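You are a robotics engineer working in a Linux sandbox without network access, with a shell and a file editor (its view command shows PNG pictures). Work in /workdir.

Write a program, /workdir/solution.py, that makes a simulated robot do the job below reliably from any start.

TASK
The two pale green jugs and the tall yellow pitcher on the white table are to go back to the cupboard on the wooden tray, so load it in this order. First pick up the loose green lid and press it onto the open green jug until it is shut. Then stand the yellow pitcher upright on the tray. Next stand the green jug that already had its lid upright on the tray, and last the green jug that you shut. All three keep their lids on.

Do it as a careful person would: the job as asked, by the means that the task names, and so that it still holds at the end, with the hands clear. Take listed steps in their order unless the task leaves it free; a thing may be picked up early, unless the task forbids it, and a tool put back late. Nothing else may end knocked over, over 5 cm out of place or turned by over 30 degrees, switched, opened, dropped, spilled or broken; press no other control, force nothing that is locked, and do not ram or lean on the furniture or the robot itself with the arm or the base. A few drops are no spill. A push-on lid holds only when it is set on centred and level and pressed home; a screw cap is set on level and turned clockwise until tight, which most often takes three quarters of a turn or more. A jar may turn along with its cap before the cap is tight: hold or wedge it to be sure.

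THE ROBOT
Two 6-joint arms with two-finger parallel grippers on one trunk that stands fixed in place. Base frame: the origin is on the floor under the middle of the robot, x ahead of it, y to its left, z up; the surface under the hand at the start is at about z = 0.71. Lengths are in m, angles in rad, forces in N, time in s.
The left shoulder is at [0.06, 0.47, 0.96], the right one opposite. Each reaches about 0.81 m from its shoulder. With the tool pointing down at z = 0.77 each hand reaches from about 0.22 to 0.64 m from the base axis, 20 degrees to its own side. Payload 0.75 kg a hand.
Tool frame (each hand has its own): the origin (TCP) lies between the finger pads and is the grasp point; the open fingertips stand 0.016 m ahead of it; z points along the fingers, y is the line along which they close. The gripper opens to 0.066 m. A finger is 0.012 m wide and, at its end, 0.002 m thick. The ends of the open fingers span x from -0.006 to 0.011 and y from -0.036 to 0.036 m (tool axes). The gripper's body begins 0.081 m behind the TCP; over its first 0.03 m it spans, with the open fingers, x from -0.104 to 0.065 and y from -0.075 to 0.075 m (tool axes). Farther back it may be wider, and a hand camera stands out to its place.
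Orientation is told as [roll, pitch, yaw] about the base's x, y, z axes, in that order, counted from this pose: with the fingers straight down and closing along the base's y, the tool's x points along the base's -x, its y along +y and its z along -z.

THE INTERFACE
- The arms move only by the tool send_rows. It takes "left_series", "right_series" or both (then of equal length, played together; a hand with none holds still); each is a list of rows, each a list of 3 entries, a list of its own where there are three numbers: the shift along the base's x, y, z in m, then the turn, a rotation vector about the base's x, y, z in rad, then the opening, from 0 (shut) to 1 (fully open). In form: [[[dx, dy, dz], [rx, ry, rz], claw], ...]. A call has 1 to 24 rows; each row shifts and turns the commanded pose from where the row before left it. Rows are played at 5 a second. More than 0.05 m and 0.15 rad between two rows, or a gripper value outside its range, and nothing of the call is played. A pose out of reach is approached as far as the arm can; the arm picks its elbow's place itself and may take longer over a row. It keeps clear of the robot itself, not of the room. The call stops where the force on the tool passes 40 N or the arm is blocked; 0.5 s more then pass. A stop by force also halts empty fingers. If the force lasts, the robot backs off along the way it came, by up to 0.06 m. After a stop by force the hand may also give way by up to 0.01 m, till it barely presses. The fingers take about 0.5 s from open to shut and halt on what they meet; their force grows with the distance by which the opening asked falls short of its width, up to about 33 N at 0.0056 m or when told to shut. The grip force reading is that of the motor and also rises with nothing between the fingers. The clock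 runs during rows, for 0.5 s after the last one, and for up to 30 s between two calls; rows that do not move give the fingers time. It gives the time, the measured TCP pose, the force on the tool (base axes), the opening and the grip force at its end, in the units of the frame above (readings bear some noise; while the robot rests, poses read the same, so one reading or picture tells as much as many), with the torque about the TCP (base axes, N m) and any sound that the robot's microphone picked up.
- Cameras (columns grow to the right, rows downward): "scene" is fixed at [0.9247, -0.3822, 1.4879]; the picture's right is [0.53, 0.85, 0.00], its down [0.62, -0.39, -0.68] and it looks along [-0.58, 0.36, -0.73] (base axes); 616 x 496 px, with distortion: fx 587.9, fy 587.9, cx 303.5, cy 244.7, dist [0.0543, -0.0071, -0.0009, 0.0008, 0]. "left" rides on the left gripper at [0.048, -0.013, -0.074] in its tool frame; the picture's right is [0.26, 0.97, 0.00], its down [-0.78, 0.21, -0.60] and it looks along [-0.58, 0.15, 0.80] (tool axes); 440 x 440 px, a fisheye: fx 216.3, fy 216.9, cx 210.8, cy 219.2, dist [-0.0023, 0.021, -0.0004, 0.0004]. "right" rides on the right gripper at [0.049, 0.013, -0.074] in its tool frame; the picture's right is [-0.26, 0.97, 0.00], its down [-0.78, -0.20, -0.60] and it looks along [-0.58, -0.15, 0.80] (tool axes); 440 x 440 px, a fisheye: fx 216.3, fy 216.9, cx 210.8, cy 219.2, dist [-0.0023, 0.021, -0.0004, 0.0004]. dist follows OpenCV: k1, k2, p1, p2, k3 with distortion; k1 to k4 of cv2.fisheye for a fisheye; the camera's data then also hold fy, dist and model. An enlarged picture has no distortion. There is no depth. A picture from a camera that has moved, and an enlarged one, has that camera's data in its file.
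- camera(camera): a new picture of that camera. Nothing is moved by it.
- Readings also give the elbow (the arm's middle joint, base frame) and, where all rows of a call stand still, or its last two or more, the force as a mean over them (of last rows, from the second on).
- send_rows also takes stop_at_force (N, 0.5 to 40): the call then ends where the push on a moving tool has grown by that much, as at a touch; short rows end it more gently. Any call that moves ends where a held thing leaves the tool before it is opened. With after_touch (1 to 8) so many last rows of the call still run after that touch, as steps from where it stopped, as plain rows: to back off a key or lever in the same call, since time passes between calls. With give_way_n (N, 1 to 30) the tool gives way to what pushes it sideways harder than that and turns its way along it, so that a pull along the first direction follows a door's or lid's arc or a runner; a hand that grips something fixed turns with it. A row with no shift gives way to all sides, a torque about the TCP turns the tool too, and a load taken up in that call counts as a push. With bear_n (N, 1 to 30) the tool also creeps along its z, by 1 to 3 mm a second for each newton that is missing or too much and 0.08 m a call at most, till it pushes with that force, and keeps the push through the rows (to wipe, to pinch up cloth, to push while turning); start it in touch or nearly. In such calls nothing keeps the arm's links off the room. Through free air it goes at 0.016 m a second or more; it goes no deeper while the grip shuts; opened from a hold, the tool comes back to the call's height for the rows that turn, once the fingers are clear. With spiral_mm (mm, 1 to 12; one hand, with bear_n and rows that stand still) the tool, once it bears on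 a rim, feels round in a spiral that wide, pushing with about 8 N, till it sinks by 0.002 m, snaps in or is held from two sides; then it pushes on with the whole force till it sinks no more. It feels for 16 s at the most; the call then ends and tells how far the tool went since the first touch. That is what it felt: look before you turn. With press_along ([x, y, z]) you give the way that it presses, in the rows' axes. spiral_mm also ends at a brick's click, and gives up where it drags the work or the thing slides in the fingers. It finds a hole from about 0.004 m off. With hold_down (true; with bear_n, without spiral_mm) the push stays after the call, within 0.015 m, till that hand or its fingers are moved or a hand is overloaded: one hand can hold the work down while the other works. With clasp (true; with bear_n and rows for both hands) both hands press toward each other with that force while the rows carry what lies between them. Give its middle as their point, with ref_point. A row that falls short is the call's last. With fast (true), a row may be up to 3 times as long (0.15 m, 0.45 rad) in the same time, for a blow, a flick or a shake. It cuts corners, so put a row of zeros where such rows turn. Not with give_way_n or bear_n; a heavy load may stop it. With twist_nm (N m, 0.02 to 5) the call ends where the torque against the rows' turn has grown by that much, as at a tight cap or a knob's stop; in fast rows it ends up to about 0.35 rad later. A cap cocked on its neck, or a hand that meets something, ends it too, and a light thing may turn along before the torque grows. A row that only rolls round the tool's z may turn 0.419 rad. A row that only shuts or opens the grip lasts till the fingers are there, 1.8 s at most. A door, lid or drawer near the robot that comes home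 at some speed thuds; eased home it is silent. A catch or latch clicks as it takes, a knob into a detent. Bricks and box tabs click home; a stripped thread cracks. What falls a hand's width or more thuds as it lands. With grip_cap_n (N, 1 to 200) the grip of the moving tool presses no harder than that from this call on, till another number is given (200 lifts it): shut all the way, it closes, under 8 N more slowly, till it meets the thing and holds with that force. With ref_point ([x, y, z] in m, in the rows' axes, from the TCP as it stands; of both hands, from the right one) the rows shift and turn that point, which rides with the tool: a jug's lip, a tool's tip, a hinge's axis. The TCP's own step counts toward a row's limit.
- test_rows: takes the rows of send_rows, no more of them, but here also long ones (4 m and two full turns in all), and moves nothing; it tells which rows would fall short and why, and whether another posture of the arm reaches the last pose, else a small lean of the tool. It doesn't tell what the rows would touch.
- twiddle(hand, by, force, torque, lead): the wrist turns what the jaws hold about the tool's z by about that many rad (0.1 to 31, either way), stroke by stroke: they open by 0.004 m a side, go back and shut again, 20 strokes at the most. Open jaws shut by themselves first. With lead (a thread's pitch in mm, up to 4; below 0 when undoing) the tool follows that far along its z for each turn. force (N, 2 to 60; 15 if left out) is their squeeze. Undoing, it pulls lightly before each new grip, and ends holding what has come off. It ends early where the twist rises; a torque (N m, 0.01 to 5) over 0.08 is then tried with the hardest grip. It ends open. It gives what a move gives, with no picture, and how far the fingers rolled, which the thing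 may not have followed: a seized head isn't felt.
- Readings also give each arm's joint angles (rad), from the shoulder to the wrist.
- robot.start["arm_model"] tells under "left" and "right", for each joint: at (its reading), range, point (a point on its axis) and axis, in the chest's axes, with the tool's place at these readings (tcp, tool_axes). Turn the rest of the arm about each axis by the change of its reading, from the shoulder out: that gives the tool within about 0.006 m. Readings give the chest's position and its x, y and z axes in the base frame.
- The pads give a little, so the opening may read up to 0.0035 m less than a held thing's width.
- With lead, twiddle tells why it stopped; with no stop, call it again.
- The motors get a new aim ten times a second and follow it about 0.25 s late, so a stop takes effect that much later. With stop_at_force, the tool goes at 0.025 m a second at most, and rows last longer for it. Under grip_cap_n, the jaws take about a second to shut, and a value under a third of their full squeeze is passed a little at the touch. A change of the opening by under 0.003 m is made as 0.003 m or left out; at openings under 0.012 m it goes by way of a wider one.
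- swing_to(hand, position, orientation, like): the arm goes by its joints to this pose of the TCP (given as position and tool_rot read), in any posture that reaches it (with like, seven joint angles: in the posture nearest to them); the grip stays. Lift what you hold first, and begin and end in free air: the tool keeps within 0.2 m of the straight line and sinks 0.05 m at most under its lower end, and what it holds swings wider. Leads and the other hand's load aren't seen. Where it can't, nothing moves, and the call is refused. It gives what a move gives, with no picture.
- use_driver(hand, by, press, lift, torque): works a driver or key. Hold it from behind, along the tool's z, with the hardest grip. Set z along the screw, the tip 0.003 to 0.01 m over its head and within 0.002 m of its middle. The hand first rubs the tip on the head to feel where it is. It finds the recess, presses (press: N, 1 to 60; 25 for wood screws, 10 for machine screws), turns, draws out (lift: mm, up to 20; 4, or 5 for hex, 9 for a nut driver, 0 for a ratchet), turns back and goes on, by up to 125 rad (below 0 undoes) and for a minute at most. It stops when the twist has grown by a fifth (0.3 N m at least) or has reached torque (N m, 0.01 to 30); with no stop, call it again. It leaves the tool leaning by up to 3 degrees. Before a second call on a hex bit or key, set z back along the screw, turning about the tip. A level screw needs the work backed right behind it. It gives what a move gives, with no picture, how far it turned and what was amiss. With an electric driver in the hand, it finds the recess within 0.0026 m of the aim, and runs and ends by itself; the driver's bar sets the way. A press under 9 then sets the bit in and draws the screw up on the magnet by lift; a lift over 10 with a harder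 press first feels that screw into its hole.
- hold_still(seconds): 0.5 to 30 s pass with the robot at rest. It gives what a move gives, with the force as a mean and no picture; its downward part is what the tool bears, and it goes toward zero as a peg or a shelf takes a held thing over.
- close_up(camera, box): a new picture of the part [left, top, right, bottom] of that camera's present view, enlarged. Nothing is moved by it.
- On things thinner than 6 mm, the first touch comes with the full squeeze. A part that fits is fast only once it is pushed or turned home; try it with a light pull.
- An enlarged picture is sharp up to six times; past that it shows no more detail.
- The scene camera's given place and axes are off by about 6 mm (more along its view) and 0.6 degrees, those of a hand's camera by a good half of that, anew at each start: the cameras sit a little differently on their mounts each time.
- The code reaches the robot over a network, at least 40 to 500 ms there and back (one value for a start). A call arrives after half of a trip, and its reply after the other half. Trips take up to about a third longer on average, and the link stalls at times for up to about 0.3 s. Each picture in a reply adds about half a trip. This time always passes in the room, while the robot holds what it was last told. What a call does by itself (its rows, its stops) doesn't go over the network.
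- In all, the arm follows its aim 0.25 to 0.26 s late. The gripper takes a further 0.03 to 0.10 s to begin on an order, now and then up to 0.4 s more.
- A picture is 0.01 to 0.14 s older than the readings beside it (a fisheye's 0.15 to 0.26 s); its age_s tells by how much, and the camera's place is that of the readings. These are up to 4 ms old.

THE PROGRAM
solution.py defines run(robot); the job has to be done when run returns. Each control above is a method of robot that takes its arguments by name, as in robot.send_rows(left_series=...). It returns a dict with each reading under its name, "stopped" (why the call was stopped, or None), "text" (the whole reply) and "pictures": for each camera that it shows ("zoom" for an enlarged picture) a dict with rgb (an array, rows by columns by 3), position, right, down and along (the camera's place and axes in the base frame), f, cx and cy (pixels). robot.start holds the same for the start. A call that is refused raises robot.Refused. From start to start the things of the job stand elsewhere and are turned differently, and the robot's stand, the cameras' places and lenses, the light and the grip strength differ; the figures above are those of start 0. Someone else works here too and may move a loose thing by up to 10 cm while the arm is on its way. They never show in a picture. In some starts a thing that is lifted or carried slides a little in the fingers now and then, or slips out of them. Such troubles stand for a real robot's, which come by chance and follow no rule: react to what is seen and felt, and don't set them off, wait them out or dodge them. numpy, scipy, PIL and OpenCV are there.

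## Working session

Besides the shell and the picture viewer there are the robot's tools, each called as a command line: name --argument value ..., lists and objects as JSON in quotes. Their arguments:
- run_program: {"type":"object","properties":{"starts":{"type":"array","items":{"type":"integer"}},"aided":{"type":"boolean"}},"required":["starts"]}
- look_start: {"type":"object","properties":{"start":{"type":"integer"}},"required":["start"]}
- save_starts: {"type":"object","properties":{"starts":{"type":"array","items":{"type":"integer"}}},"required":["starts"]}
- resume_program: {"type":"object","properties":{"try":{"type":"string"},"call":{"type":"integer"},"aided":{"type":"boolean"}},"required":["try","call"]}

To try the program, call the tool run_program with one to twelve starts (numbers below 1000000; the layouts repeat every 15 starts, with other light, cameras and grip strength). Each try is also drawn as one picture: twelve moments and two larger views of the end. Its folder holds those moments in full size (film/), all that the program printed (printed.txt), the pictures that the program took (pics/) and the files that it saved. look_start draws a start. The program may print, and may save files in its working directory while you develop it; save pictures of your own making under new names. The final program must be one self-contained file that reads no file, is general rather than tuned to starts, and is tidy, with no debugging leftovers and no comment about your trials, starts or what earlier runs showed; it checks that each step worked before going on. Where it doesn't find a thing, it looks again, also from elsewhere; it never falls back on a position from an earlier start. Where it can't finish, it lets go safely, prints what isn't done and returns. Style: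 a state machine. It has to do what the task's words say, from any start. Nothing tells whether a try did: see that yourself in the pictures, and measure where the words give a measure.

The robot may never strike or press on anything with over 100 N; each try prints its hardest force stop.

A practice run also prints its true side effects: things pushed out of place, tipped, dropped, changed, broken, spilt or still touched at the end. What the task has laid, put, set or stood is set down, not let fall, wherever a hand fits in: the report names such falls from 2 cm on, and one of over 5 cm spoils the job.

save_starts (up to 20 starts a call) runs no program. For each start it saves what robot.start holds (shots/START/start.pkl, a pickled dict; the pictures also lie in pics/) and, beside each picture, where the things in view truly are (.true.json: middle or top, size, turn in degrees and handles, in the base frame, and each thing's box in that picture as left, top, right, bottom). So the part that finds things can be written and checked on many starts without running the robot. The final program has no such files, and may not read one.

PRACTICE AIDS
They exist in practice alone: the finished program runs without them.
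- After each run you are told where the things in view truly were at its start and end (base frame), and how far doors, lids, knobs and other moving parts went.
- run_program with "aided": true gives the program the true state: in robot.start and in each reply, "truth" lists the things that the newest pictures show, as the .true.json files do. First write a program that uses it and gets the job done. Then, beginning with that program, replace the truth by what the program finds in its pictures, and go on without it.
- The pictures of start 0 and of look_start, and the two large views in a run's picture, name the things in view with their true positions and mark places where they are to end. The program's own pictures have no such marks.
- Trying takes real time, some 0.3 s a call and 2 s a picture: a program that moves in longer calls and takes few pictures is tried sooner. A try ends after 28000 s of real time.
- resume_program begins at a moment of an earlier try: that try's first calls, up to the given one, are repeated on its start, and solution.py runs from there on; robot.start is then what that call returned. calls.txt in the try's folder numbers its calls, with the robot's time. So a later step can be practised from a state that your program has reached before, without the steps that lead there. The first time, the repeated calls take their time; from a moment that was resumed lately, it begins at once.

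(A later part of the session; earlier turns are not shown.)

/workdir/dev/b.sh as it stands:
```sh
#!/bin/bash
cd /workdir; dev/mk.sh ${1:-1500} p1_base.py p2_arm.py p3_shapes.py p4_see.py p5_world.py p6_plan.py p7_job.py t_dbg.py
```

```bash
cd /workdir; cat dev/p6_plan.py
```

```text
# ---------------------------------------------------------------- planning
# Obstacles are upright solids: a rectangle rounded off by a radius that changes with height.
# Rows: x, y, half length, half width, radius below, radius above, bottom, top. A handle comes last.

JUG_SOLIDS = [(0, 0, 0, 0, 0.041, 0.054, 0, 0.184), (0, 0, 0, 0, 0.018, 0.018, 0.18, 0.2),
              (-0.05, 0, 0, 0, 0.002, 0.01, 0.15, 0.174), (0.074, 0, 0.024, 0.011, 0, 0, 0.057, 0.169)]
SOLIDS = {
    'tray': [(0, s * 0.132, 0.2, 0.008, 0, 0, 0, 0.045) for s in (-1, 1)]
    + [(s * 0.192, 0, 0.008, 0.14, 0, 0, 0, 0.062) for s in (-1, 1)],
    'lid': [(0, 0, 0, 0, 0.052, 0.052, 0, 0.038), (0, 0, 0, 0, 0.018, 0.018, 0, 0.052)],
    'open jug': JUG_SOLIDS[:1] + JUG_SOLIDS[2:],
    'shut jug': JUG_SOLIDS,
    'pitcher': [(0, 0, 0, 0, 0.055, 0.069, 0, 0.242), (0, 0, 0, 0, 0.032, 0.032, 0.24, 0.256),
                (-0.065, 0, 0, 0, 0.002, 0.013, 0.19, 0.233), (0.09, 0, 0.029, 0.011, 0, 0, 0.05, 0.224)],
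}
TABLE = (0, 0, 2, 2, 0, 0, 0, TABLE_Z)
BOARD = (-0.05, 0, 0.25, 0.62, 0, 0, 0, 0.845)
UNEXPLORED = (0.6, 0, 0.4, 0.8, 0, 0, 0, 0.96)
MAST = (-0.15, 0, 0, 0, 0.08, 0.08, 0, 2)
HANDLE_GRIPS = {'pitcher': (0.112, 0.183, 0.05), 'shut jug': (0.093, 0.128, 0.0)}  # radius, height, slant of the bar
RIB_HEIGHTS = {'lid': 0.0465, 'shut jug': LID_SEAT + 0.0465, 'pitcher': 0.2505}
GRIP_OPENING = 0.034
APPROACH = 0.075
ROLL_COST = 0.5


def placed_solids(rows, pose=Pose()):
    rows = np.array(rows, float)
    centres = Pose(pose.p, rot_z(pose.yaw))(rows[:, :3] * [1, 1, 0])
    return np.c_[centres[:, :2], rows[:, 2:6], rows[:, 6:] + pose.p[2], np.full(len(rows), pose.yaw)]


def gap_to(solids, points, radii):
    """The least distance between a set of balls and the solids."""
    x, y, half_x, half_y, r_low, r_high, low, high, yaw = solids.T.astype(np.float32)
    px, py, pz = np.moveaxis(points.astype(np.float32), -1, 0)[..., None]
    u = np.abs((px - x) * np.cos(yaw) + (py - y) * np.sin(yaw)) - half_x
    v = np.abs((py - y) * np.cos(yaw) - (px - x) * np.sin(yaw)) - half_y
    across = np.sqrt(np.maximum(u, 0) ** 2 + np.maximum(v, 0) ** 2) \
        - r_low - (r_high - r_low) * np.clip((pz - low) / (high - low), 0, 1)
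    above = np.maximum(low - pz, pz - high)
    distance = np.where((across > 0) & (above > 0), np.sqrt(across ** 2 + above ** 2), np.maximum(across, above))
    return (distance.min(-1) - radii).min(-1)


def skin(shape):
    """Points on the surface of a thing, in its own frame."""
    points = []
    for x, _, half_x, half_y, r_low, r_high, low, high in SOLIDS[shape]:
        levels = np.linspace(0, 1, int((high - low) / 0.06) + 2)
        if half_x:
            points.append(slab(half_y, *((x + half_x, low + (high - low) * t) for t in levels)))
        else:
            rings = [(r_low + (r_high - r_low) * t, low + (high - low) * t) for t in levels]
            points.append(lathe(*rings, count=16 if r_high > 0.04 else 2) + [x, 0, 0])
    return np.vstack(points)


def comfort(q):
    """How well a joint path (..., steps, 6) keeps off limits, full stretch and a straight wrist: 1 is best, below 0 is unfit."""
    margins = np.stack([(np.minimum(q - JOINT_LOW, JOINT_HIGH - q).min(-1) - 0.06) / 0.2,
                        (np.abs(q[..., 4]) - 0.25) / 0.4, (q[..., 2] - ELBOW_SKEW - 0.25) / 0.5]).min((0, -1))
    smooth = np.abs(np.diff(q, axis=-2)).max((-1, -2), initial=0) < 0.7
    return np.where(smooth & np.isfinite(margins), np.minimum(margins, 1), -1)


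def roominess(gap):
    """The worth of a clearance; too little is unfit."""
    return np.where(gap > 0.005, -(np.maximum(0.03 - gap, 0) / 0.015) ** 2, -np.inf)


def best_of(hopes, loss):
    """The index and value of the best hope after its loss (0 or less), which is costly and so worked out lazily."""
    order = np.argsort(-hopes)
    best = None, -np.inf
    for first in range(0, min(len(order), 1600), 40):
        batch = order[first:first + 40]
        batch = batch[hopes[batch] > best[1] + 0.2]
        if not len(batch):
            break
        values = hopes[batch] + loss(batch)
        if values.max() > best[1]:
            best = batch[np.argmax(values)], values.max()
    return best


def backed_off(tool, distance):
    return tool.shifted(-tool.R[..., 2] * np.asarray(distance)[..., None])


class Grasp:
    """A way to take a thing with one arm and bend of its wrist.

    hold is the tool's pose in the thing's frame as the fingers arrive; grip is the thing's pose in the tool frame
    once they have shut and squared it up."""

    def __init__(self, side, bend, hold, grip, value):
        self.side, self.bend, self.hold, self.grip, self.value = side, bend, hold, grip, value


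class Planner:
    def __init__(self, world):
        self.world = world
        self.random = np.random.default_rng(0)
        self.ribs = {'lid': 0.0, 'lidded jug': 0.0, 'open jug': 0.0, 'pitcher': 1.13}  # each rib's yaw on its thing

    def obstacles(self, side, skip=(), no_handle=None):
        other = shoulder('left' if side == 'right' else 'right')
        solids = [placed_solids([BOARD, MAST, (*other[:2], 0, 0, 0.25, 0.25, 0.85, 1.4),
                                 (*shoulder(side)[:2], 0, 0, 0.08, 0.08, 0, 1.0)])]
        if any(name not in self.world.things for name in VESSELS):
            solids.append(placed_solids([UNEXPLORED]))
        for name, thing in self.world.things.items():
            rows = SOLIDS[thing.shape]
            if not thing.turn_known and name != 'lid':
                reach = rows[-1][0] + rows[-1][2]
                rows = rows + [(0, 0, 0, 0, reach, reach, *rows[-1][6:])]
            if name not in skip and not thing.carrier:
                solids.append(placed_solids(rows[:-1] if name == no_handle else rows, self.world.pose(name)))
        return np.vstack(solids)

    @staticmethod
    def gap(side, q, solids, opening, load=None):
        """The arm's clearance at joint angles q, with a load given as points in the tool frame."""
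        centres, radii = arm_balls(side, q, opening)
        radii[:16] -= 0.007  # the fingers are seen from close by and need less room
        gap = gap_to(np.vstack([solids, placed_solids([TABLE])]), centres, radii)
        own = norm(centres[..., 16:-11, None, :] - centres[..., None, -7:, :]) - radii[16:-11, None] - radii[-7:]
        gap = np.minimum(gap, own.min((-1, -2)) + 0.02)
        return gap if load is None else np.minimum(gap, gap_to(solids, forward(side, q)(load), 0.001))

    def route(self, side, start, goal, opening, load=None):
        """Joint waypoints from start to goal that keep clear of everything."""
        solids = self.obstacles(side)
        ends = np.minimum(self.gap(side, np.array([start, goal]), solids, opening, load), 0.04) - 0.004
        flips = start[4] * goal[4] < 0
        for spread in (0, 0.15, 0.3, 0.3, 0.5, 0.5, 0.8, 0.8):
            count = 120 if spread else 1
            vias = start + (goal - start) * np.sort(self.random.random((count, 2, 1)), 1) \
                + spread * (self.random.normal(size=(count, 2, 6)) * [0.7, 0.7, 0.7, 1, 1, 0.5] - [0, 0.6, 0.3, 0, 0, 0])
            if flips:  # the wrist passes through straight while the other joints rest
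                vias[:, 1] = vias[:, 0]
            vias[..., 4] = np.sign([start[4], goal[4]]) * (0.3 if flips else np.maximum(np.abs(vias[..., 4]), 0.3))
            vias = np.clip(vias, JOINT_LOW + [0.1, 0.1, 0.5, 0.1, 0.1, 0.1], JOINT_HIGH - 0.1)
            corners = np.concatenate([np.broadcast_to(start, (count, 1, 6)), vias, np.broadcast_to(goal, (count, 1, 6))], 1)
            legs = np.diff(corners, axis=1)

            def blocked(batch):
                q = corners[batch, :3, None] + legs[batch, :, None] * np.linspace(0, 1, 16)[:, None]
                need = np.minimum(np.minimum(ends[0] + 0.06 * norm(q - start), ends[1] + 0.06 * norm(q - goal)), 0.035)
                return np.where((self.gap(side, q, solids, opening, load) > need).all((1, 2)), 0, -np.inf)

            index, _ = best_of(-norm(legs * [2, 2, 1.5, 1, 1, 0.5]).sum(1), blocked)
            if index is not None:
                return corners[index, 1:]
        raise Setback(f'no clear way for the {side} arm')

    def viewpoint(self, side, point, variety=0.0):
        """Joint angles from which the hand's camera looks down on a point, or None."""
        bearing = np.arctan2(*(point - shoulder(side))[1::-1])
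        swing, lean, distance = (g.ravel() for g in np.meshgrid(np.linspace(-1.2, 1.2, 7), np.linspace(0, 0.9, 7), [0.14, 0.18, 0.24]))
        R = pointing(bearing + swing, lean)
        q = inverse(side, backed_off(Pose(point - 0.025 * R[..., 0], R), distance), 1)
        ease = comfort(q[:, None])
        hopes = ease - 1.5 * lean - 0.3 * np.abs(swing) - 10 * np.abs(distance - 0.18) + variety * self.random.normal(size=len(q))
        solids = self.obstacles(side)
        index, _ = best_of(np.where(ease > 0, hopes, -np.inf),
                           lambda batch: roominess(self.gap(side, q[batch], solids, FULL_OPENING) - 0.025))
        return None if index is None else q[index]

    def grasps(self, name, pivot, holds, **exempt):
        """The fit ones among the holds (pose, worth), also skewed about the pivot, for either arm and bend."""
        found = []
        solids = {side: self.obstacles(side, **exempt) for side in MIRROR}
        for side, bend, skew, (square, worth) in product(MIRROR, (1, -1), (0, -0.2, 0.2, -0.4, 0.4, -0.55, 0.55), holds):
            hold = Pose(pivot, rot_z(skew)) @ square.shifted(-pivot)
            tool = self.world.pose(name) @ hold
            q = np.vstack([inverse(side, backed_off(tool, np.linspace(APPROACH, 0, 6)), bend),
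                           inverse(side, tool.shifted(np.outer([0.035, 0.07], UP)), bend)])
            ease = comfort(q)
            if ease > 0:
                room = roominess(self.gap(side, q[:6], solids[side], GRIP_OPENING).min())
                value = worth + ease + room - 4 * abs(skew) - 0.1 * (bend < 0)
                found.append(Grasp(side, bend, hold, square.inverse(), float(value)))
        return found

    def rib_grasps(self, name, worth=0):
        """Pinches on the rib of a lid."""
        rib = RIB_HEIGHTS[self.world.things[name].shape] * UP
        axes = [(pointing(self.ribs[name] + end, lean), lean) for end, lean in product((0, np.pi), np.radians([5, 15, 25, 35, 45]))]
        holds = [(Pose(rib - R @ [0.003, 0, 0.010], R), worth - 1.5 * abs(lean - 0.25)) for R, lean in axes]
        return self.grasps(name, rib, holds, skip=[name])

    def handle_grasps(self, name):
        """Grips on the handle's upright bar, with one finger through the loop."""
        radius, height, slant = HANDLE_GRIPS[self.world.things[name].shape]
        bar = np.array([radius, 0, height])
        holds = [(Pose(bar, rot_y(slant) @ pointing(way * np.pi / 2, lean, roll)), -1.2 * abs(lean - 1.3) - ROLL_COST * (roll == 0))
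                 for way, lean, roll in product((-1, 1), np.radians([35, 50, 60, 70, 80, 90]), (0, np.pi))]
        return self.grasps(name, bar, holds, no_handle=name)

    @staticmethod
    def best_grasp(grasps, sequel):
        """The grasp that does best together with what has to follow it (whose worth is 1 at most)."""
        best = None, -np.inf
        for grasp in sorted(grasps, key=lambda g: -g.value):
            if grasp.value + 1 > best[1] + 0.2:
                value = grasp.value + sequel(grasp)
                best = (grasp, value) if value > best[1] else best
        if best[0] is None:
            raise Setback('no grasp is in reach')
        return best[0]

    def lid_grasp(self):
        """A pinch on the lid's rib with which the same arm can also press the lid onto the jug."""
        return self.best_grasp(self.rib_grasps('lid'), lambda g: self.lid_turn(g.side, g.grip)[2])

    def lid_turn(self, side, grip):
        """The yaw of the lid on the jug that suits the arm best, the wrist's bend for it, and its worth."""
        yaw, bend = (g.ravel() for g in np.meshgrid(np.radians(np.arange(-180, 180, 10)), [1, -1]))
        lids = Pose(self.world.pose('open jug').p + np.outer([LID_SEAT, 0.19, 0.22], UP), rot_z(yaw[:, None]))
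        q = inverse(side, lids @ grip.inverse(), bend[:, None])
        solids = self.obstacles(side, skip=['open jug', 'lid'])
        ease = comfort(q)
        hopes = np.where(ease > 0, ease - 0.5 * np.abs(q[:, 0, 3]) - 0.1 * np.abs(q[:, 0, 5]) - 0.3 * (bend < 0), -np.inf)
        index, value = best_of(hopes, lambda batch: roominess(self.gap(side, q[batch], solids, 0.02).min(1)))
        return (0, 1, value) if index is None else (yaw[index], bend[index], value)

    def vessel_grasp(self, name, slots):
        """A grasp with which the vessel can reach the tray: by the handle, or by the lid where that is out of reach."""
        return self.best_grasp(self.handle_grasps(name) + self.rib_grasps(name, -4), lambda g: self.carriage(
            name, g.side, g.bend, g.grip, self.world.pose(name) @ g.hold @ g.grip, slots)[1])

    def carriage(self, name, side, bend, grip, start, slots):
        """The vessel's poses from start to a place on the tray near its slot, and their worth.

        slots holds the slot of this vessel and of those still to come."""
        tray, shape = self.world.pose('tray'), self.world.things[name].shape
        x, y, spin, height = (g.ravel() for g in np.meshgrid(
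            np.linspace(-0.12, 0.12, 13), np.linspace(-0.06, 0.06, 7), np.radians(np.arange(-195, 196, 15)), [0.068, 0.088]))
        goal = tray(np.c_[x, y, np.full(len(x), TRAY_FLOOR)])
        hopes = -15 * norm((goal - slots[name])[:, :2]) - 0.25 * np.abs(spin) - 15 * (height - 0.068)
        share = np.r_[0, np.linspace(0, 1, 10), 1, 1]
        points = start.p + (goal - start.p)[:, None] * share[:, None]
        points[:, 1:-2, 2] = TABLE_Z + height[:, None]
        points[:, -2, 2] += 0.025
        poses = Pose(points, rot_z(start.yaw + spin[:, None] * share))
        tools = poses @ grip.inverse()
        q = np.concatenate([inverse(side, tools, bend),
                            inverse(side, backed_off(tools[:, -1:], np.array([0.5, 1]) * APPROACH), bend)], 1)
        ease = comfort(q)
        solids, load = self.obstacles(side, skip=[name]), grip(skin(shape))
        later = [placed_solids(JUG_SOLIDS[:1], Pose(slot)) for other, slot in slots.items() if other != name]

        def loss(batch):
            gaps = np.c_[self.gap(side, q[batch, 1:-3], solids, GRIP_OPENING, load), self.gap(side, q[batch, -3:], solids, GRIP_OPENING)]
            value = roominess(gaps) @ np.r_[np.full(gaps.shape[1] - 3, 0.2), 0.7, 0.7, 0.7]
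            if later:
                value += np.maximum(roominess(gap_to(np.vstack(later), poses[batch, -1](skin(shape)), 0.01)), -5)
            return value

        index, value = best_of(np.where(ease > 0, hopes + ease, -np.inf), loss)
        return (None if index is None else poses[index]), value

    def slots(self):
        """A zigzag of three places on the tray, each on the side from which its vessel comes."""
        tray = self.world.pose('tray')
        now = np.array([self.world.pose(name).p for name in VESSELS])
        zigzag = np.array([(0.1, -0.04, TRAY_FLOOR), (-0.01, 0.06, TRAY_FLOOR), (-0.12, -0.06, TRAY_FLOOR)])
        options = [tray(zigzag * [sx, sy, 1]) for sx in (1, -1) for sy in (1, -1)]
        return dict(zip(VESSELS, min(options, key=lambda places: np.sum((places - now) ** 2))))
```

```bash
cd /workdir; cat dev/p7_job.py
```

```text
# ---------------------------------------------------------------- the job

STEPS = {'lid': 'press the loose lid onto the open jug', 'pitcher': 'stand the pitcher on the tray',
         'lidded jug': 'stand the jug that had its lid on the tray', 'open jug': 'stand the jug that was open on the tray'}
TOPS = {'tray': 0.03, 'lid': 0.035, 'open jug': 0.15, 'shut jug': 0.15, 'pitcher': 0.2}
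MOST_SETBACKS = 12
MOST_STATES = 300


class State(Enum):
    SURVEY = 'survey'
    CHOOSE = 'choose'
    STUDY = 'study'
    REACH = 'reach'
    TAKE = 'take'
    LIFT = 'lift'
    BRING = 'bring'
    INSERT = 'insert'
    PRESS = 'press'
    CARRY = 'carry'
    LOWER = 'lower'
    RELEASE = 'release'
    RECOVER = 'recover'
    PUT_BACK = 'put_back'
    DONE = 'done'


class Job:
    """The state machine. Each state's method does one step, checks it, and returns the next state."""

    def __init__(self, robot):
        self.link = Link(robot)
        self.arms = {side: Arm(self.link, side) for side in MIRROR}
        self.world = World(self.link, self.arms)
        self.plan = Planner(self.world)
        self.scene = View(robot.start['pictures']['scene'])
        self.arm = self.name = self.grasp = self.origin = self.goal = self.free_lag = None
        self.slots, self.seen, self.checked = {}, set(), False

    def run(self):
        for arm in self.arms.values():
            arm.follow([np.r_[arm.joints[0], PARKED[1:]], PARKED], 0.14)
            arm.swing(PARKED)
        state, setbacks = State.SURVEY, 0
        for _ in range(MOST_STATES):
            try:
                state = getattr(self, state.value)()
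            except Setback as setback:
                print(f'{state.value}: {setback}')
                state, setbacks = State.RECOVER, setbacks + 1
            if state is State.DONE or setbacks > MOST_SETBACKS:
                break
        for name in self.open_steps():
            print('Not done:', STEPS[name])

    # ---- looking

    def absorb(self, view):
        seen = self.world.absorb(view)
        self.seen |= seen
        return seen

    def look(self, camera):
        picture = self.link.call('camera', camera=camera)['pictures'][camera]
        return self.absorb(View(picture, camera if camera in MIRROR else None))

    def zoom(self, point, width):
        """Looks at a part of the scene camera's view that is about width metres across."""
        size = self.scene.size * np.clip(width * self.scene.focal[0] / norm(point - self.scene.camera.p) / self.scene.size[1], 0.17, 1)
        corner = np.clip(self.scene.project(point) - size / 2, 0, self.scene.size - size)
        box = [int(v) for v in (*corner, *(corner + size))]
        return self.absorb(View(self.link.call('close_up', camera='scene', box=box)['pictures']['zoom']))

    def top(self, name):
        return self.world.pose(name)(TOPS[self.world.things[name].shape] * UP)

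    def observe(self, name, width=0.3):
        """Looks over the table, closely at one thing, and with the working hand; tells whether that thing was seen."""
        seen = self.look('scene')
        return name in seen | self.zoom(self.top(name), width) | self.look(self.arm.side)

    def unclear(self):
        """The things whose place or turn is in doubt."""
        return [n for n in self.world.shapes if n not in self.seen or not self.world.things[n].turn_known]

    def has_moved(self, name, before, tolerance):
        change = self.world.pose(name).offset_from(before)
        return max(norm(change[:3]), 0.08 * norm(change[3:])) > tolerance or name in self.unclear()

    def on_tray(self, name):
        if not {name, 'tray'} <= self.seen or name == self.held:
            return False
        return np.all(np.abs(self.world.pose('tray').inverse()(self.world.pose(name).p)[:2]) < [0.155, 0.1])

    def open_steps(self):
        return [name for name in STEPS if name in self.world.shapes and (name == 'lid' or not self.on_tray(name))]

    # ---- moving

    @property
    def tool(self):
        return self.world.tool(self.arm.side)

    @property
    def held(self):
        return next((name for name, thing in self.world.things.items() if thing.carrier), None)

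    def travel(self, goal):
        """Takes the working arm, with what it holds, around all obstacles to the joint angles goal."""
        if not np.isfinite(goal).all():
            raise Setback('a pose is out of reach')
        load = self.world.grip(self.held)(skin(self.world.things[self.held].shape)) if self.held else None
        path, step = self.plan.route(self.arm.side, self.arm.joints, goal, self.arm.opening, load), 0.07 if self.held else 0.12
        if path[0, 4] * path[1, 4] < 0:  # rows do not take the wrist through straight
            self.arm.follow(path[0], step)
            self.arm.swing(path[1])
            path = path[2:]
        self.arm.follow(path, step)

    def park(self):
        if self.arm:
            self.arm.grip(FULL_OPENING)
            self.travel(PARKED)
            self.arm = None

    def use(self, side):
        """Makes one arm the working one; the other is parked first."""
        if self.arm is not self.arms[side]:
            self.park()
            self.arm = self.arms[side]

    def joints_for(self, tools):
        q = inverse(self.arm.side, tools, np.sign(self.arm.joints[4]))
        if not np.all((q > JOINT_LOW) & (q < JOINT_HIGH)):
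            raise Setback('a pose is out of reach')
        return q

    def glide(self, tool, tolerance=None):
        """Moves the tool along a straight line."""
        path = self.joints_for(self.tool.line_to(tool, 6)[1:])
        self.arm.follow(path, 0.035)
        if tolerance:
            self.arm.settle(path[-1], tolerance)

    def place_for(self, pose):
        """The tool pose that puts the held thing at pose."""
        return pose @ self.world.grip(self.name).inverse()

    def descend(self, touch, depth, most_strain):
        """Lowers the held thing in small steps to where it may touch and on by depth, until the tool no longer follows.

        Returns how far below the touch it got."""
        tool = self.place_for(touch)
        first_lag = free_lag = self.arm.lag
        for _ in range(50):
            height = self.tool.p[2] - tool.p[2]
            if height > 0.003:
                free_lag = self.arm.lag
            if height + depth < 0.001 or self.arm.strain(free_lag) > most_strain or self.arm.strain(first_lag) > 0.035:
                break
            self.arm.settle(self.joints_for(tool.shifted(max(height - 0.003, -depth) * UP)), 0.0005, 1)
        return tool.p[2] - self.tool.p[2]

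    def check_hold(self):
        if not 0.002 < self.arm.opening < 0.016:
            raise Setback(f'the {self.name} is not in the fingers')

    def choose_grasp(self):
        if self.name == 'lid':
            return self.plan.lid_grasp()
        self.slots = self.slots or self.plan.slots()
        self.slots = {name: slot for name, slot in self.slots.items() if not self.on_tray(name)}
        return self.plan.vessel_grasp(self.name, self.slots)

    # ---- states

    def survey(self):
        """Finds every thing and its turn: with the scene camera, then from above with the hands' cameras."""
        self.park()
        self.seen = set()
        self.look('scene')
        for name in list(self.world.things):
            self.zoom(self.top(name), 0.55 if name == 'tray' else 0.3)
        sweep = [np.array([x, y, 0.9]) for x, y in ((0.45, -0.3), (0.45, 0.25), (0.6, -0.25), (0.6, 0.25), (0.45, 0), (0.3, -0.2))]
        for attempt in range(14):
            if not self.unclear():
                return State.CHOOSE
            name = self.unclear()[0]
            point = self.top(name) if name in self.world.things else sweep[attempt % len(sweep)]
            self.zoom(point, 0.3 if name in self.world.things else 0.45)
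            if name in self.unclear():
                self.view_from_above(point, 'left' if point[1] > 0.2 * (-1) ** attempt else 'right', 0.1 * attempt)
        raise Setback(f'could not make out the {" and the ".join(self.unclear())}')

    def view_from_above(self, point, side, variety=0.0):
        goal = self.plan.viewpoint(side, point, variety)
        if goal is not None:
            self.use(side)
            self.arm.grip(FULL_OPENING)
            self.travel(goal)
            self.look(side)

    def choose(self):
        """Takes the first step that is not done. With none left, everything is looked over once more."""
        if self.unclear():
            return State.SURVEY
        if self.open_steps():
            self.name = self.world.focus = self.open_steps()[0]
            self.checked = False
            return State.STUDY
        if not self.checked:
            self.checked = True
            return State.SURVEY
        self.park()
        return State.DONE

    def study(self):
        """Looks at the thing from above with the hand that is to take it."""
        side = self.choose_grasp().side
        for name in ['open jug', 'lid'] if self.name == 'lid' else [self.name]:
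            self.view_from_above(self.top(name), side)
        return State.REACH

    def reach(self):
        """Brings the hand in front of the thing and checks that it is still where it was."""
        if self.unclear():
            return State.SURVEY
        self.grasp, self.origin = self.choose_grasp(), self.world.pose(self.name)
        self.use(self.grasp.side)
        self.travel(inverse(self.grasp.side, backed_off(self.origin @ self.grasp.hold, APPROACH), self.grasp.bend))
        if not self.observe(self.name):
            raise Setback(f'the {self.name} is not where it was')
        return State.REACH if self.has_moved(self.name, self.origin, 0.015) else State.TAKE

    def take(self):
        """Moves in, with a last look half way, and shuts the fingers."""
        self.origin = self.world.pose(self.name)
        self.arm.grip(GRIP_OPENING)
        self.glide(backed_off(self.origin @ self.grasp.hold, APPROACH))
        self.glide(backed_off(self.origin @ self.grasp.hold, 0.04), 0.002)
        if not self.observe(self.name) or self.has_moved(self.name, self.origin, 0.012):
            raise Setback(f'the {self.name} was moved')
        self.origin = self.world.pose(self.name)
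        self.glide(backed_off(self.origin @ self.grasp.hold, 0.02))
        self.glide(self.origin @ self.grasp.hold, 0.002)
        self.free_lag = self.arm.lag
        self.arm.grip(0)
        self.check_hold()
        self.origin = self.origin @ self.grasp.hold @ self.grasp.grip
        self.world.put(self.name, self.grasp.grip, np.array([0.004, 0.002, 0.004, 0.05, 0.08, 0.05]), self.arm.side)
        return State.LIFT

    def lift(self):
        self.glide(self.tool.shifted((0.06 if self.name == 'lid' else 0.035) * UP))
        self.check_hold()
        if not self.observe(self.name):
            raise Setback(f'the {self.name} did not come up with the hand')
        return State.BRING if self.name == 'lid' else State.CARRY

    def bring(self):
        """Holds the lid beside the jug's mouth, where the hand's camera sees both."""
        side, grip = self.arm.side, self.world.grip('lid')
        yaw, bend, worth = self.plan.lid_turn(side, grip)
        if not np.isfinite(worth):
            raise Setback('the open jug is out of reach')
        self.goal = Pose(self.world.pose('open jug').p, rot_z(yaw))
        over = self.place_for(self.goal.shifted(0.22 * UP))
        beside = over.shifted(0.07 * np.outer([1, -1], over.R[:, 1]))
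        q = inverse(side, beside, bend)
        room = self.plan.gap(side, np.nan_to_num(q), self.plan.obstacles(side), 0.01, grip(skin('lid')))
        self.travel(q[np.argmax(np.minimum(room, 0.04) * 20 + comfort(q[:, None]))])
        self.check_hold()
        if not self.observe('open jug'):
            raise Setback('the open jug is not where it was')
        return State.INSERT if norm(self.world.pose('open jug').p - self.goal.p) < 0.015 else State.BRING

    def lid_at(self, height, aside=(0, 0)):
        return Pose(self.world.pose('open jug').p + [*aside, height], self.goal.R)

    def insert(self):
        """Centres the lid over the mouth and lowers it in. If it lands on the rim, it is raised and tried again."""
        self.link.sounds = ''
        self.glide(self.place_for(self.lid_at(0.21)))
        for aside in 0.0015 * np.array([(0, 0), (0, 0), (1, 0), (-1, 0), (0, 1), (0, -1)]):
            for _ in range(3):
                self.glide(self.place_for(self.lid_at(JUG_RIM + 0.012, aside)), 0.001)
                if not self.observe('open jug', 0.2):
                    raise Setback('the open jug is not under the lid')
                if norm((self.world.pose('lid').p - self.lid_at(0, aside).p)[:2]) < 0.0012:
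                    break
            self.check_hold()
            self.free_lag = self.arm.lag
            if self.descend(self.lid_at(JUG_RIM, aside), JUG_RIM - LID_SEAT, 0.012) > 0.014:
                return State.PRESS
            self.arm.relax(self.free_lag)
        raise Setback('the lid does not go into the jug')

    def press(self):
        """Pushes the lid down harder and harder until it snaps home, easing off between tries."""
        for most in (24, 30, 36):
            for _ in range(most // 2):
                if 'snap' not in self.link.sounds:
                    self.arm.bear_down(2)
            self.arm.relax(self.free_lag)
            if 'snap' in self.link.sounds:
                self.plan.ribs['open jug'] = self.world.pose('lid').yaw - self.world.pose('open jug').yaw
                self.world.shut_jug()
                self.name = 'open jug'
                return State.RELEASE
            self.glide(self.place_for(self.lid_at(LID_SEAT + 0.003)))
        raise Setback('the lid does not snap home')

    def carry(self):
        """Carries the vessel, low and upright, to a free place over the tray."""
        name, start = self.name, self.world.pose(self.name)
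        poses, _ = self.plan.carriage(name, self.arm.side, np.sign(self.arm.joints[4]), self.world.grip(name),
                                      Pose(start.p, rot_z(start.yaw)), self.slots)
        if poses is None:
            raise Setback(f'no way to carry the {name} to the tray')
        self.goal = poses[-1]
        self.glide(self.place_for(poses[1]), 0.004)
        self.arm.follow(self.joints_for(self.place_for(poses[2:-2])), 0.05)
        self.check_hold()
        return State.LOWER

    def lower(self):
        """Sets the vessel down until the tray takes its weight."""
        for height in (0.035, 0.02):
            self.observe(self.name)
            self.glide(self.place_for(self.goal.shifted(height * UP)))
        self.check_hold()
        self.descend(self.goal, 0.02, 0.006)
        self.arm.relax(self.free_lag)
        pose = self.world.pose(self.name)
        self.world.put(self.name, Pose.upright(*pose.p[:2], self.goal.p[2], pose.yaw), standing(0.004, 0.05))
        return State.RELEASE

    def release(self):
        """Opens the fingers, backs away, and checks that the vessel stands where it was left."""
        self.arm.grip(GRIP_OPENING)
        self.glide(backed_off(self.tool, APPROACH))
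        if not self.observe(self.name):
            raise Setback(f'the {self.name} does not stand where it was left')
        return State.CHOOSE

    def recover(self):
        """Gets the hand clear after a setback. What it still holds is put back; what it has lost is sought anew."""
        if self.held and 0.002 < self.arm.opening < 0.016:
            return State.PUT_BACK
        if self.held:
            pose = self.world.pose(self.held)
            self.world.put(self.name, Pose.upright(*pose.p[:2], self.world.floor(*pose.p[:2]), pose.yaw), standing(0.01, 0.1))
        if self.arm and self.arm.opening < FULL_OPENING - 0.005:
            self.arm.grip(GRIP_OPENING)
            self.glide(backed_off(self.tool, APPROACH))
        return State.SURVEY

    def put_back(self):
        """Takes the held thing back to where it was picked up."""
        self.goal = self.origin
        if self.name == 'lid':
            self.glide(self.tool.shifted(0.05 * UP))
            self.travel(inverse(self.arm.side, self.place_for(self.goal.shifted(0.06 * UP)), self.grasp.bend))
        elif norm((self.world.pose(self.name).p - self.goal.p)[:2]) > 0.02:
            self.glide(self.tool.shifted((TABLE_Z + 0.08 - self.world.pose(self.name).p[2]) * UP))
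            self.glide(self.place_for(self.goal.shifted((TABLE_Z + 0.08 - self.goal.p[2]) * UP)))
        return State.LOWER


def run(robot):
    Job(robot).run()
```

```bash
cd /workdir; cat dev/t_dbg.py dev/rp.py dev/sm.py dev/wd.py dev/mk.sh dev/ed.py; ls runs | tail -30
```

```text
# ---- practice-only logging
import pickle, copy, time, os
np.set_printoptions(suppress=True,linewidth=200,precision=4)
SNAPS=[]; TRACE=[]; CUR={'state':'start','n':0,'truth':[],'pic':None}
_call=Link.call
def _logged(self,control,**a):
    o=_call(self,control,**a); CUR['n']+=1
    if o.get('truth') is not None and control in('camera','close_up'): CUR['truth']=o['truth']
    if control in('camera','close_up'): CUR['pic']=list(o['pictures'].values())[0]
    else:
        job=CUR.get('job'); arm=job.arm if job else None
        if arm: TRACE.append(dict(n=CUR['n'],state=CUR['state'],t=o['time'],side=arm.side,q=arm.joints,cmd=arm.command.copy(),tool=job.tool.p,f=arm.reading('force'),w=arm.opening,heard=o.get('heard'),stopped=o['stopped'],off=arm.offsets.copy()))
        if o.get('heard'): print('   heard',o['heard'],'call',CUR['n'],'t',o['time'])
    return o
Link.call=_logged
def true_pose(w,name):
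    kind={'tray':'wooden tray','lid':'jug lid','pitcher':'pitcher'}.get(name,'jug'); p=w.pose(name); best=None
    for t in CUR['truth']:
        if t['name']!=kind: continue
        y=np.radians(t['yaw']-(0 if name=='tray' else 90)); c=np.array(t['centre'],float)
        c[:2]-={'pitcher':0.021,'jug':0.0195}.get(kind,0)*np.array([np.cos(y),np.sin(y)]); c[2]-={'pitcher':0.116,'jug':0.0865,'jug lid':0.026,'wooden tray':0.031}[kind]
        if norm(c-p.p)<0.13 and(best is None or norm(c-p.p)<norm(best[0]-p.p)): best=(c,y,t.get('tilt',0))
    return best
def overlay(w,v,gain=1.5):
    sc=w.stage(v,w.state); im=np.clip(CUR['pic']['rgb']*gain,0,255).astype(np.uint8).copy()
    for o in outlines(v,sc,list(sc)):
        for p in v.project(sc[o.name][1](o.points)): cv2.circle(im,tuple(np.round(p*16).astype(int)),12,(255,0,0) if o.part.cue!='tint' else (0,0,255),-1,cv2.LINE_AA,4)
    return im
def snapshot(w):
    return dict(state=w.state.copy(),cov=w.cov.copy(),shapes=dict(w.shapes),things={n:dict(t.__dict__,anchor=(t.anchor.p.copy(),t.anchor.R.copy())) for n,t in w.things.items()},
      readings={k:v for k,v in w.link.readings.items() if k not in('pictures','truth','text','arm_model')},focus=w.focus,last=copy.deepcopy(w.last_joints),mounts={s:(m.p.copy(),m.R.copy()) for s,m in w.mounts.items()})
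_absorb=World.absorb
def _abs(self,view):
    snap=snapshot(self); t0=time.process_time(); seen=_absorb(self,view); k=len(SNAPS)
    pic=dict(CUR['pic']); pic['rgb']=cv2.imencode('.png',pic['rgb'])[1]
    SNAPS.append(dict(snap,pic=pic,side=view.side,truth=CUR['truth'],step=CUR['state'],seen=seen))
    cv2.imwrite('o%03d.jpg'%k,overlay(self,view)[...,::-1])
    o=[]
    for n in self.things:
        t=true_pose(self,n); p=self.pose(n); s=('+' if n in seen else '-')+{'lidded jug':'J','open jug':'O','lid':'L','tray':'T','pitcher':'P'}[n]+('' if self.things[n].turn_known else '?')
        if t is not None and (n in seen or self.things[n].carrier):
            d=(p.p-t[0])*1000; s+='(%.1f %.1f%s %.0f)'%(d[0],d[1],' z%.1f t%.1f/%.1f'%(d[2],np.degrees(p.tilt),t[2]) if self.things[n].carrier else '',np.degrees(wrap(p.yaw-t[1],np.pi if n in('lid','tray') else 2*np.pi)))
        o.append(s)
    print('  o%03d %s %.1fs'%(k,view.side or 'scene',time.process_time()-t0),' '.join(o))
    return seen
World.absorb=_abs
def _wrap(name):
    f=getattr(Job,name)
    def g(self):
        CUR['state']=name; CUR['job']=self; print('%s %s call %d t %.0f'%(name.upper(),self.name,CUR['n'],self.link.readings['time']),'w %.4f'%self.arm.opening if self.arm else '')
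        return f(self)
    setattr(Job,name,g)
for _s in State:
    if _s is not State.DONE: _wrap(_s.value)
_cg=Job.choose_grasp
def _cg2(self):
    g=_cg(self); print('   grasp',g.side,g.bend,'lean %.0f'%np.degrees(np.arccos(-g.hold.R[2,2])),'U' if g.hold.R[2,0]>0 else 'd','skew %.0f'%np.degrees((g.hold@g.grip).yaw),'rib' if norm(g.hold.p[:2])<.05 else 'handle','v %.1f'%g.value); return g
Job.choose_grasp=_cg2
_desc=Job.descend
def _desc2(self,*a):
    lag=self.arm.lag; r=_desc(self,*a); print('   descend below %.1f strain %.1f'%(r*1000,self.arm.strain(lag)*1000)); return r
Job.descend=_desc2
_run=run
def run(robot):
    import sys,io,traceback
    out=sys.stdout; sys.stdout=buf=io.StringIO()
    try: _run(robot)
    except BaseException: traceback.print_exc(file=buf)
    finally:
        sys.stdout=out; open('log.txt','w').write(buf.getvalue()); pickle.dump((SNAPS,TRACE),open('log.pkl','wb'))
        L=buf.getvalue().splitlines(); print('\n'.join([l for l in L if l[:1].islower() or l.startswith(('Not','Trace'))][-8:]))
# restores logged moments
from lab import *
use('p1_base.py','p2_arm.py','p3_shapes.py','p4_see.py','p5_world.py','p6_plan.py','p7_job.py')
class FakeRobot:
    def __init__(s,start): s.start=start
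def load(d): return pickle.load(open('/workdir/runs/'+d+'/log.pkl','rb'))
def picture(s):
    p=dict(s['pic']); p['rgb']=cv2.imdecode(p['rgb'],1); return p
def restore(s):
    link=Link(FakeRobot(s['readings'])); arms={k:Arm(link,k) for k in MIRROR}
    w=World.__new__(World); w.link,w.arms=link,arms; w.shapes=dict(s['shapes']); w.things={}; w.focus=s.get('focus')
    for n,t in s['things'].items():
        th=Thing(t['shape'],None); th.__dict__.update(t); th.anchor=Pose(*t['anchor']); w.things[n]=th
    w.mounts={k:Pose(*m) for k,m in s['mounts'].items()}; w.last_joints=dict(s['last']); w.adopt(s['state'].copy(),s['cov'].copy())
    return w,View(picture(s),s['side'])
def true_pose(w,name,truth):
    kind={'tray':'wooden tray','lid':'jug lid','pitcher':'pitcher'}.get(name,'jug'); p=w.pose(name); best=None
    for t in truth:
        if t['name']!=kind: continue
        y=np.radians(t['yaw']-(0 if name=='tray' else 90)); c=np.array(t['centre'],float)
        c[:2]-={'pitcher':0.021,'jug':0.0195}.get(kind,0)*np.array([np.cos(y),np.sin(y)]); c[2]-={'pitcher':0.116,'jug':0.0865,'jug lid':0.026,'wooden tray':0.031}[kind]
        if norm(c-p.p)<0.13 and(best is None or norm(c-p.p)<norm(best[0]-p.p)): best=(c,y,t.get('tilt',0))
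    return best
def overlay(w,v,gain=1.5,scale=1,balls=False):
    sc=w.stage(v,w.state); im=cv2.resize(np.clip(v.rgb*gain,0,255).astype(np.uint8),None,fx=scale,fy=scale,interpolation=cv2.INTER_CUBIC)
    for o in outlines(v,sc,list(sc)):
        for p in v.project(sc[o.name][1](o.points)): cv2.circle(im,tuple(np.round(((p+.5)*scale-.5)*16).astype(int)),12,(255,0,0) if o.part.cue!='tint' else (0,0,255),-1,cv2.LINE_AA,4)
    if balls:
        for c,r in zip(*v.balls): cv2.circle(im,tuple(np.round(v.project(c)*scale).astype(int)),int(r*v.focal[0]/norm(c-v.camera.p)*scale),(0,200,255),1,cv2.LINE_AA)
    return im
def line(w,seen,truth):
    o=[]
    for n in w.things:
        t=true_pose(w,n,truth); p=w.pose(n); s=('+' if n in seen else '-')+{'lidded jug':'J','open jug':'O','lid':'L','tray':'T','pitcher':'P'}[n]+('' if w.things[n].turn_known else '?')
        if t is not None and (n in seen or w.things[n].carrier):
            d=(p.p-t[0])*1000; s+='(%.1f %.1f%s %.0f)'%(d[0],d[1],' z%.1f t%.1f/%.1f'%(d[2],np.degrees(p.tilt),t[2]) if w.things[n].carrier else '',np.degrees(wrap(p.yaw-t[1],np.pi if n in('lid','tray') else 2*np.pi)))
        o.append(s)
    return ' '.join(o)
# one-line summaries of runs: true movements of things that are not carried, slides in the grip, setbacks
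import sys,re
sys.path.insert(0,'/workdir/dev')
from rp import *
def events(S):
    last={}; o=[]; pend={}
    for k,s in enumerate(S):
        w,_=restore(dict(s,pic=dict(s['pic'],rgb=cv2.imencode('.png',np.zeros((4,4,3),np.uint8))[1])))
        for n,th in w.things.items():
            t=true_pose(w,n,s['truth'])
            if t is None: continue
            if th.carrier:
                rel=w.tool(th.carrier).inverse()(t[0]); key=('c',n)
                if key in last and norm(rel-last[key][0])>0.008 and last[key][1]==k-1: o.append('o%03d %s SLIDE %s %s t%s'%(k,s['step'],n,np.round((rel-last[key][0])*1000),t[2]))
                last[key]=(rel,k); last.pop(n,None); continue
            if n in last:
                d=(t[0]-last[n][0])*1000; a=np.degrees(wrap(t[1]-last[n][1]))
                if norm(d)>4 or abs(a)>4 or abs(t[2]-last[n][2])>3: o.append('o%03d %s %s(%.0f %.0f %.0f y%.0f t%s)'%(k,s['step'],n,*d,a,t[2])); last[n]=t
            else: last[n]=t
    return o
if __name__=='__main__':
  for d in sorted(glob.glob('/workdir/runs/%s_start*'%sys.argv[1]),key=lambda d:(d.split('_')[0],int(d.split('start')[-1]))):
    L=open(d+'/log.txt').read().splitlines(); S,T=load(d.split('/')[-1])
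    g=[re.sub(r' +',' ',l.replace('grasp','').replace('right','r').replace('left','l').replace('lean ','').replace(' handle','').replace('skew ','s')).strip() for i,l in enumerate(L) if l.startswith('   grasp') and L[i-1].startswith('REACH')]
    de=['%.0f/%.0f'%(float(l.split()[2]),float(l.split()[4])) for l in L if 'descend' in l]
    print(d.split('/')[-1],len(S),'|',' '.join(de),'|','; '.join(g) if len(sys.argv)>2 else '','|','; '.join(events(S)[:8]),'|',[l[:60] for l in L if l[:1].islower() or l.startswith('Trace')][:5] or '')
import signal as _sig, threading as _thr, os as _os
def _late(*a): raise TimeoutError('practice watchdog')
_sig.signal(_sig.SIGALRM,_late); _sig.alarm(WATCH)
_t=_thr.Timer(WATCH+40,lambda:_os._exit(3)); _t.daemon=True; _t.start()
#!/bin/bash
# usage: mk.sh seconds files...
cd /workdir; w=$1; shift
( echo "WATCH=$w"; cat dev/wd.py; for f in "$@"; do cat dev/$f; echo; done ) > solution.py
python3 -m py_compile solution.py && echo built
def sub(p,*pairs):
    p='/workdir/dev/'+p; s=open(p).read()
    for a,b in pairs:
        if isinstance(a,tuple):
            assert s.count(a[0])==1,(p,a,s.count(a[0])); i=s.index(a[0]); j=s.index(a[1],i) if a[1] else len(s); s=s[:i]+b+s[j:]
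        else:
            assert s.count(a)==1,(p,a,s.count(a)); s=s.replace(a,b)
    open(p,'w').write(s)
011_start13
011_start5
012_start5
013_start0
014_start0
015_start1
015_start2
015_start3
015_start4
015_start5
015_start6
015_start7
015_start8
016_start1
016_start10
016_start11
016_start12
016_start13
016_start14
016_start5
016_start6
016_start9
018_start100
018_start101
018_start102
018_start103
018_start104
018_start105
018_start106
018_start107
```

```bash
cd /workdir; dev/b.sh
```

```text
built
```

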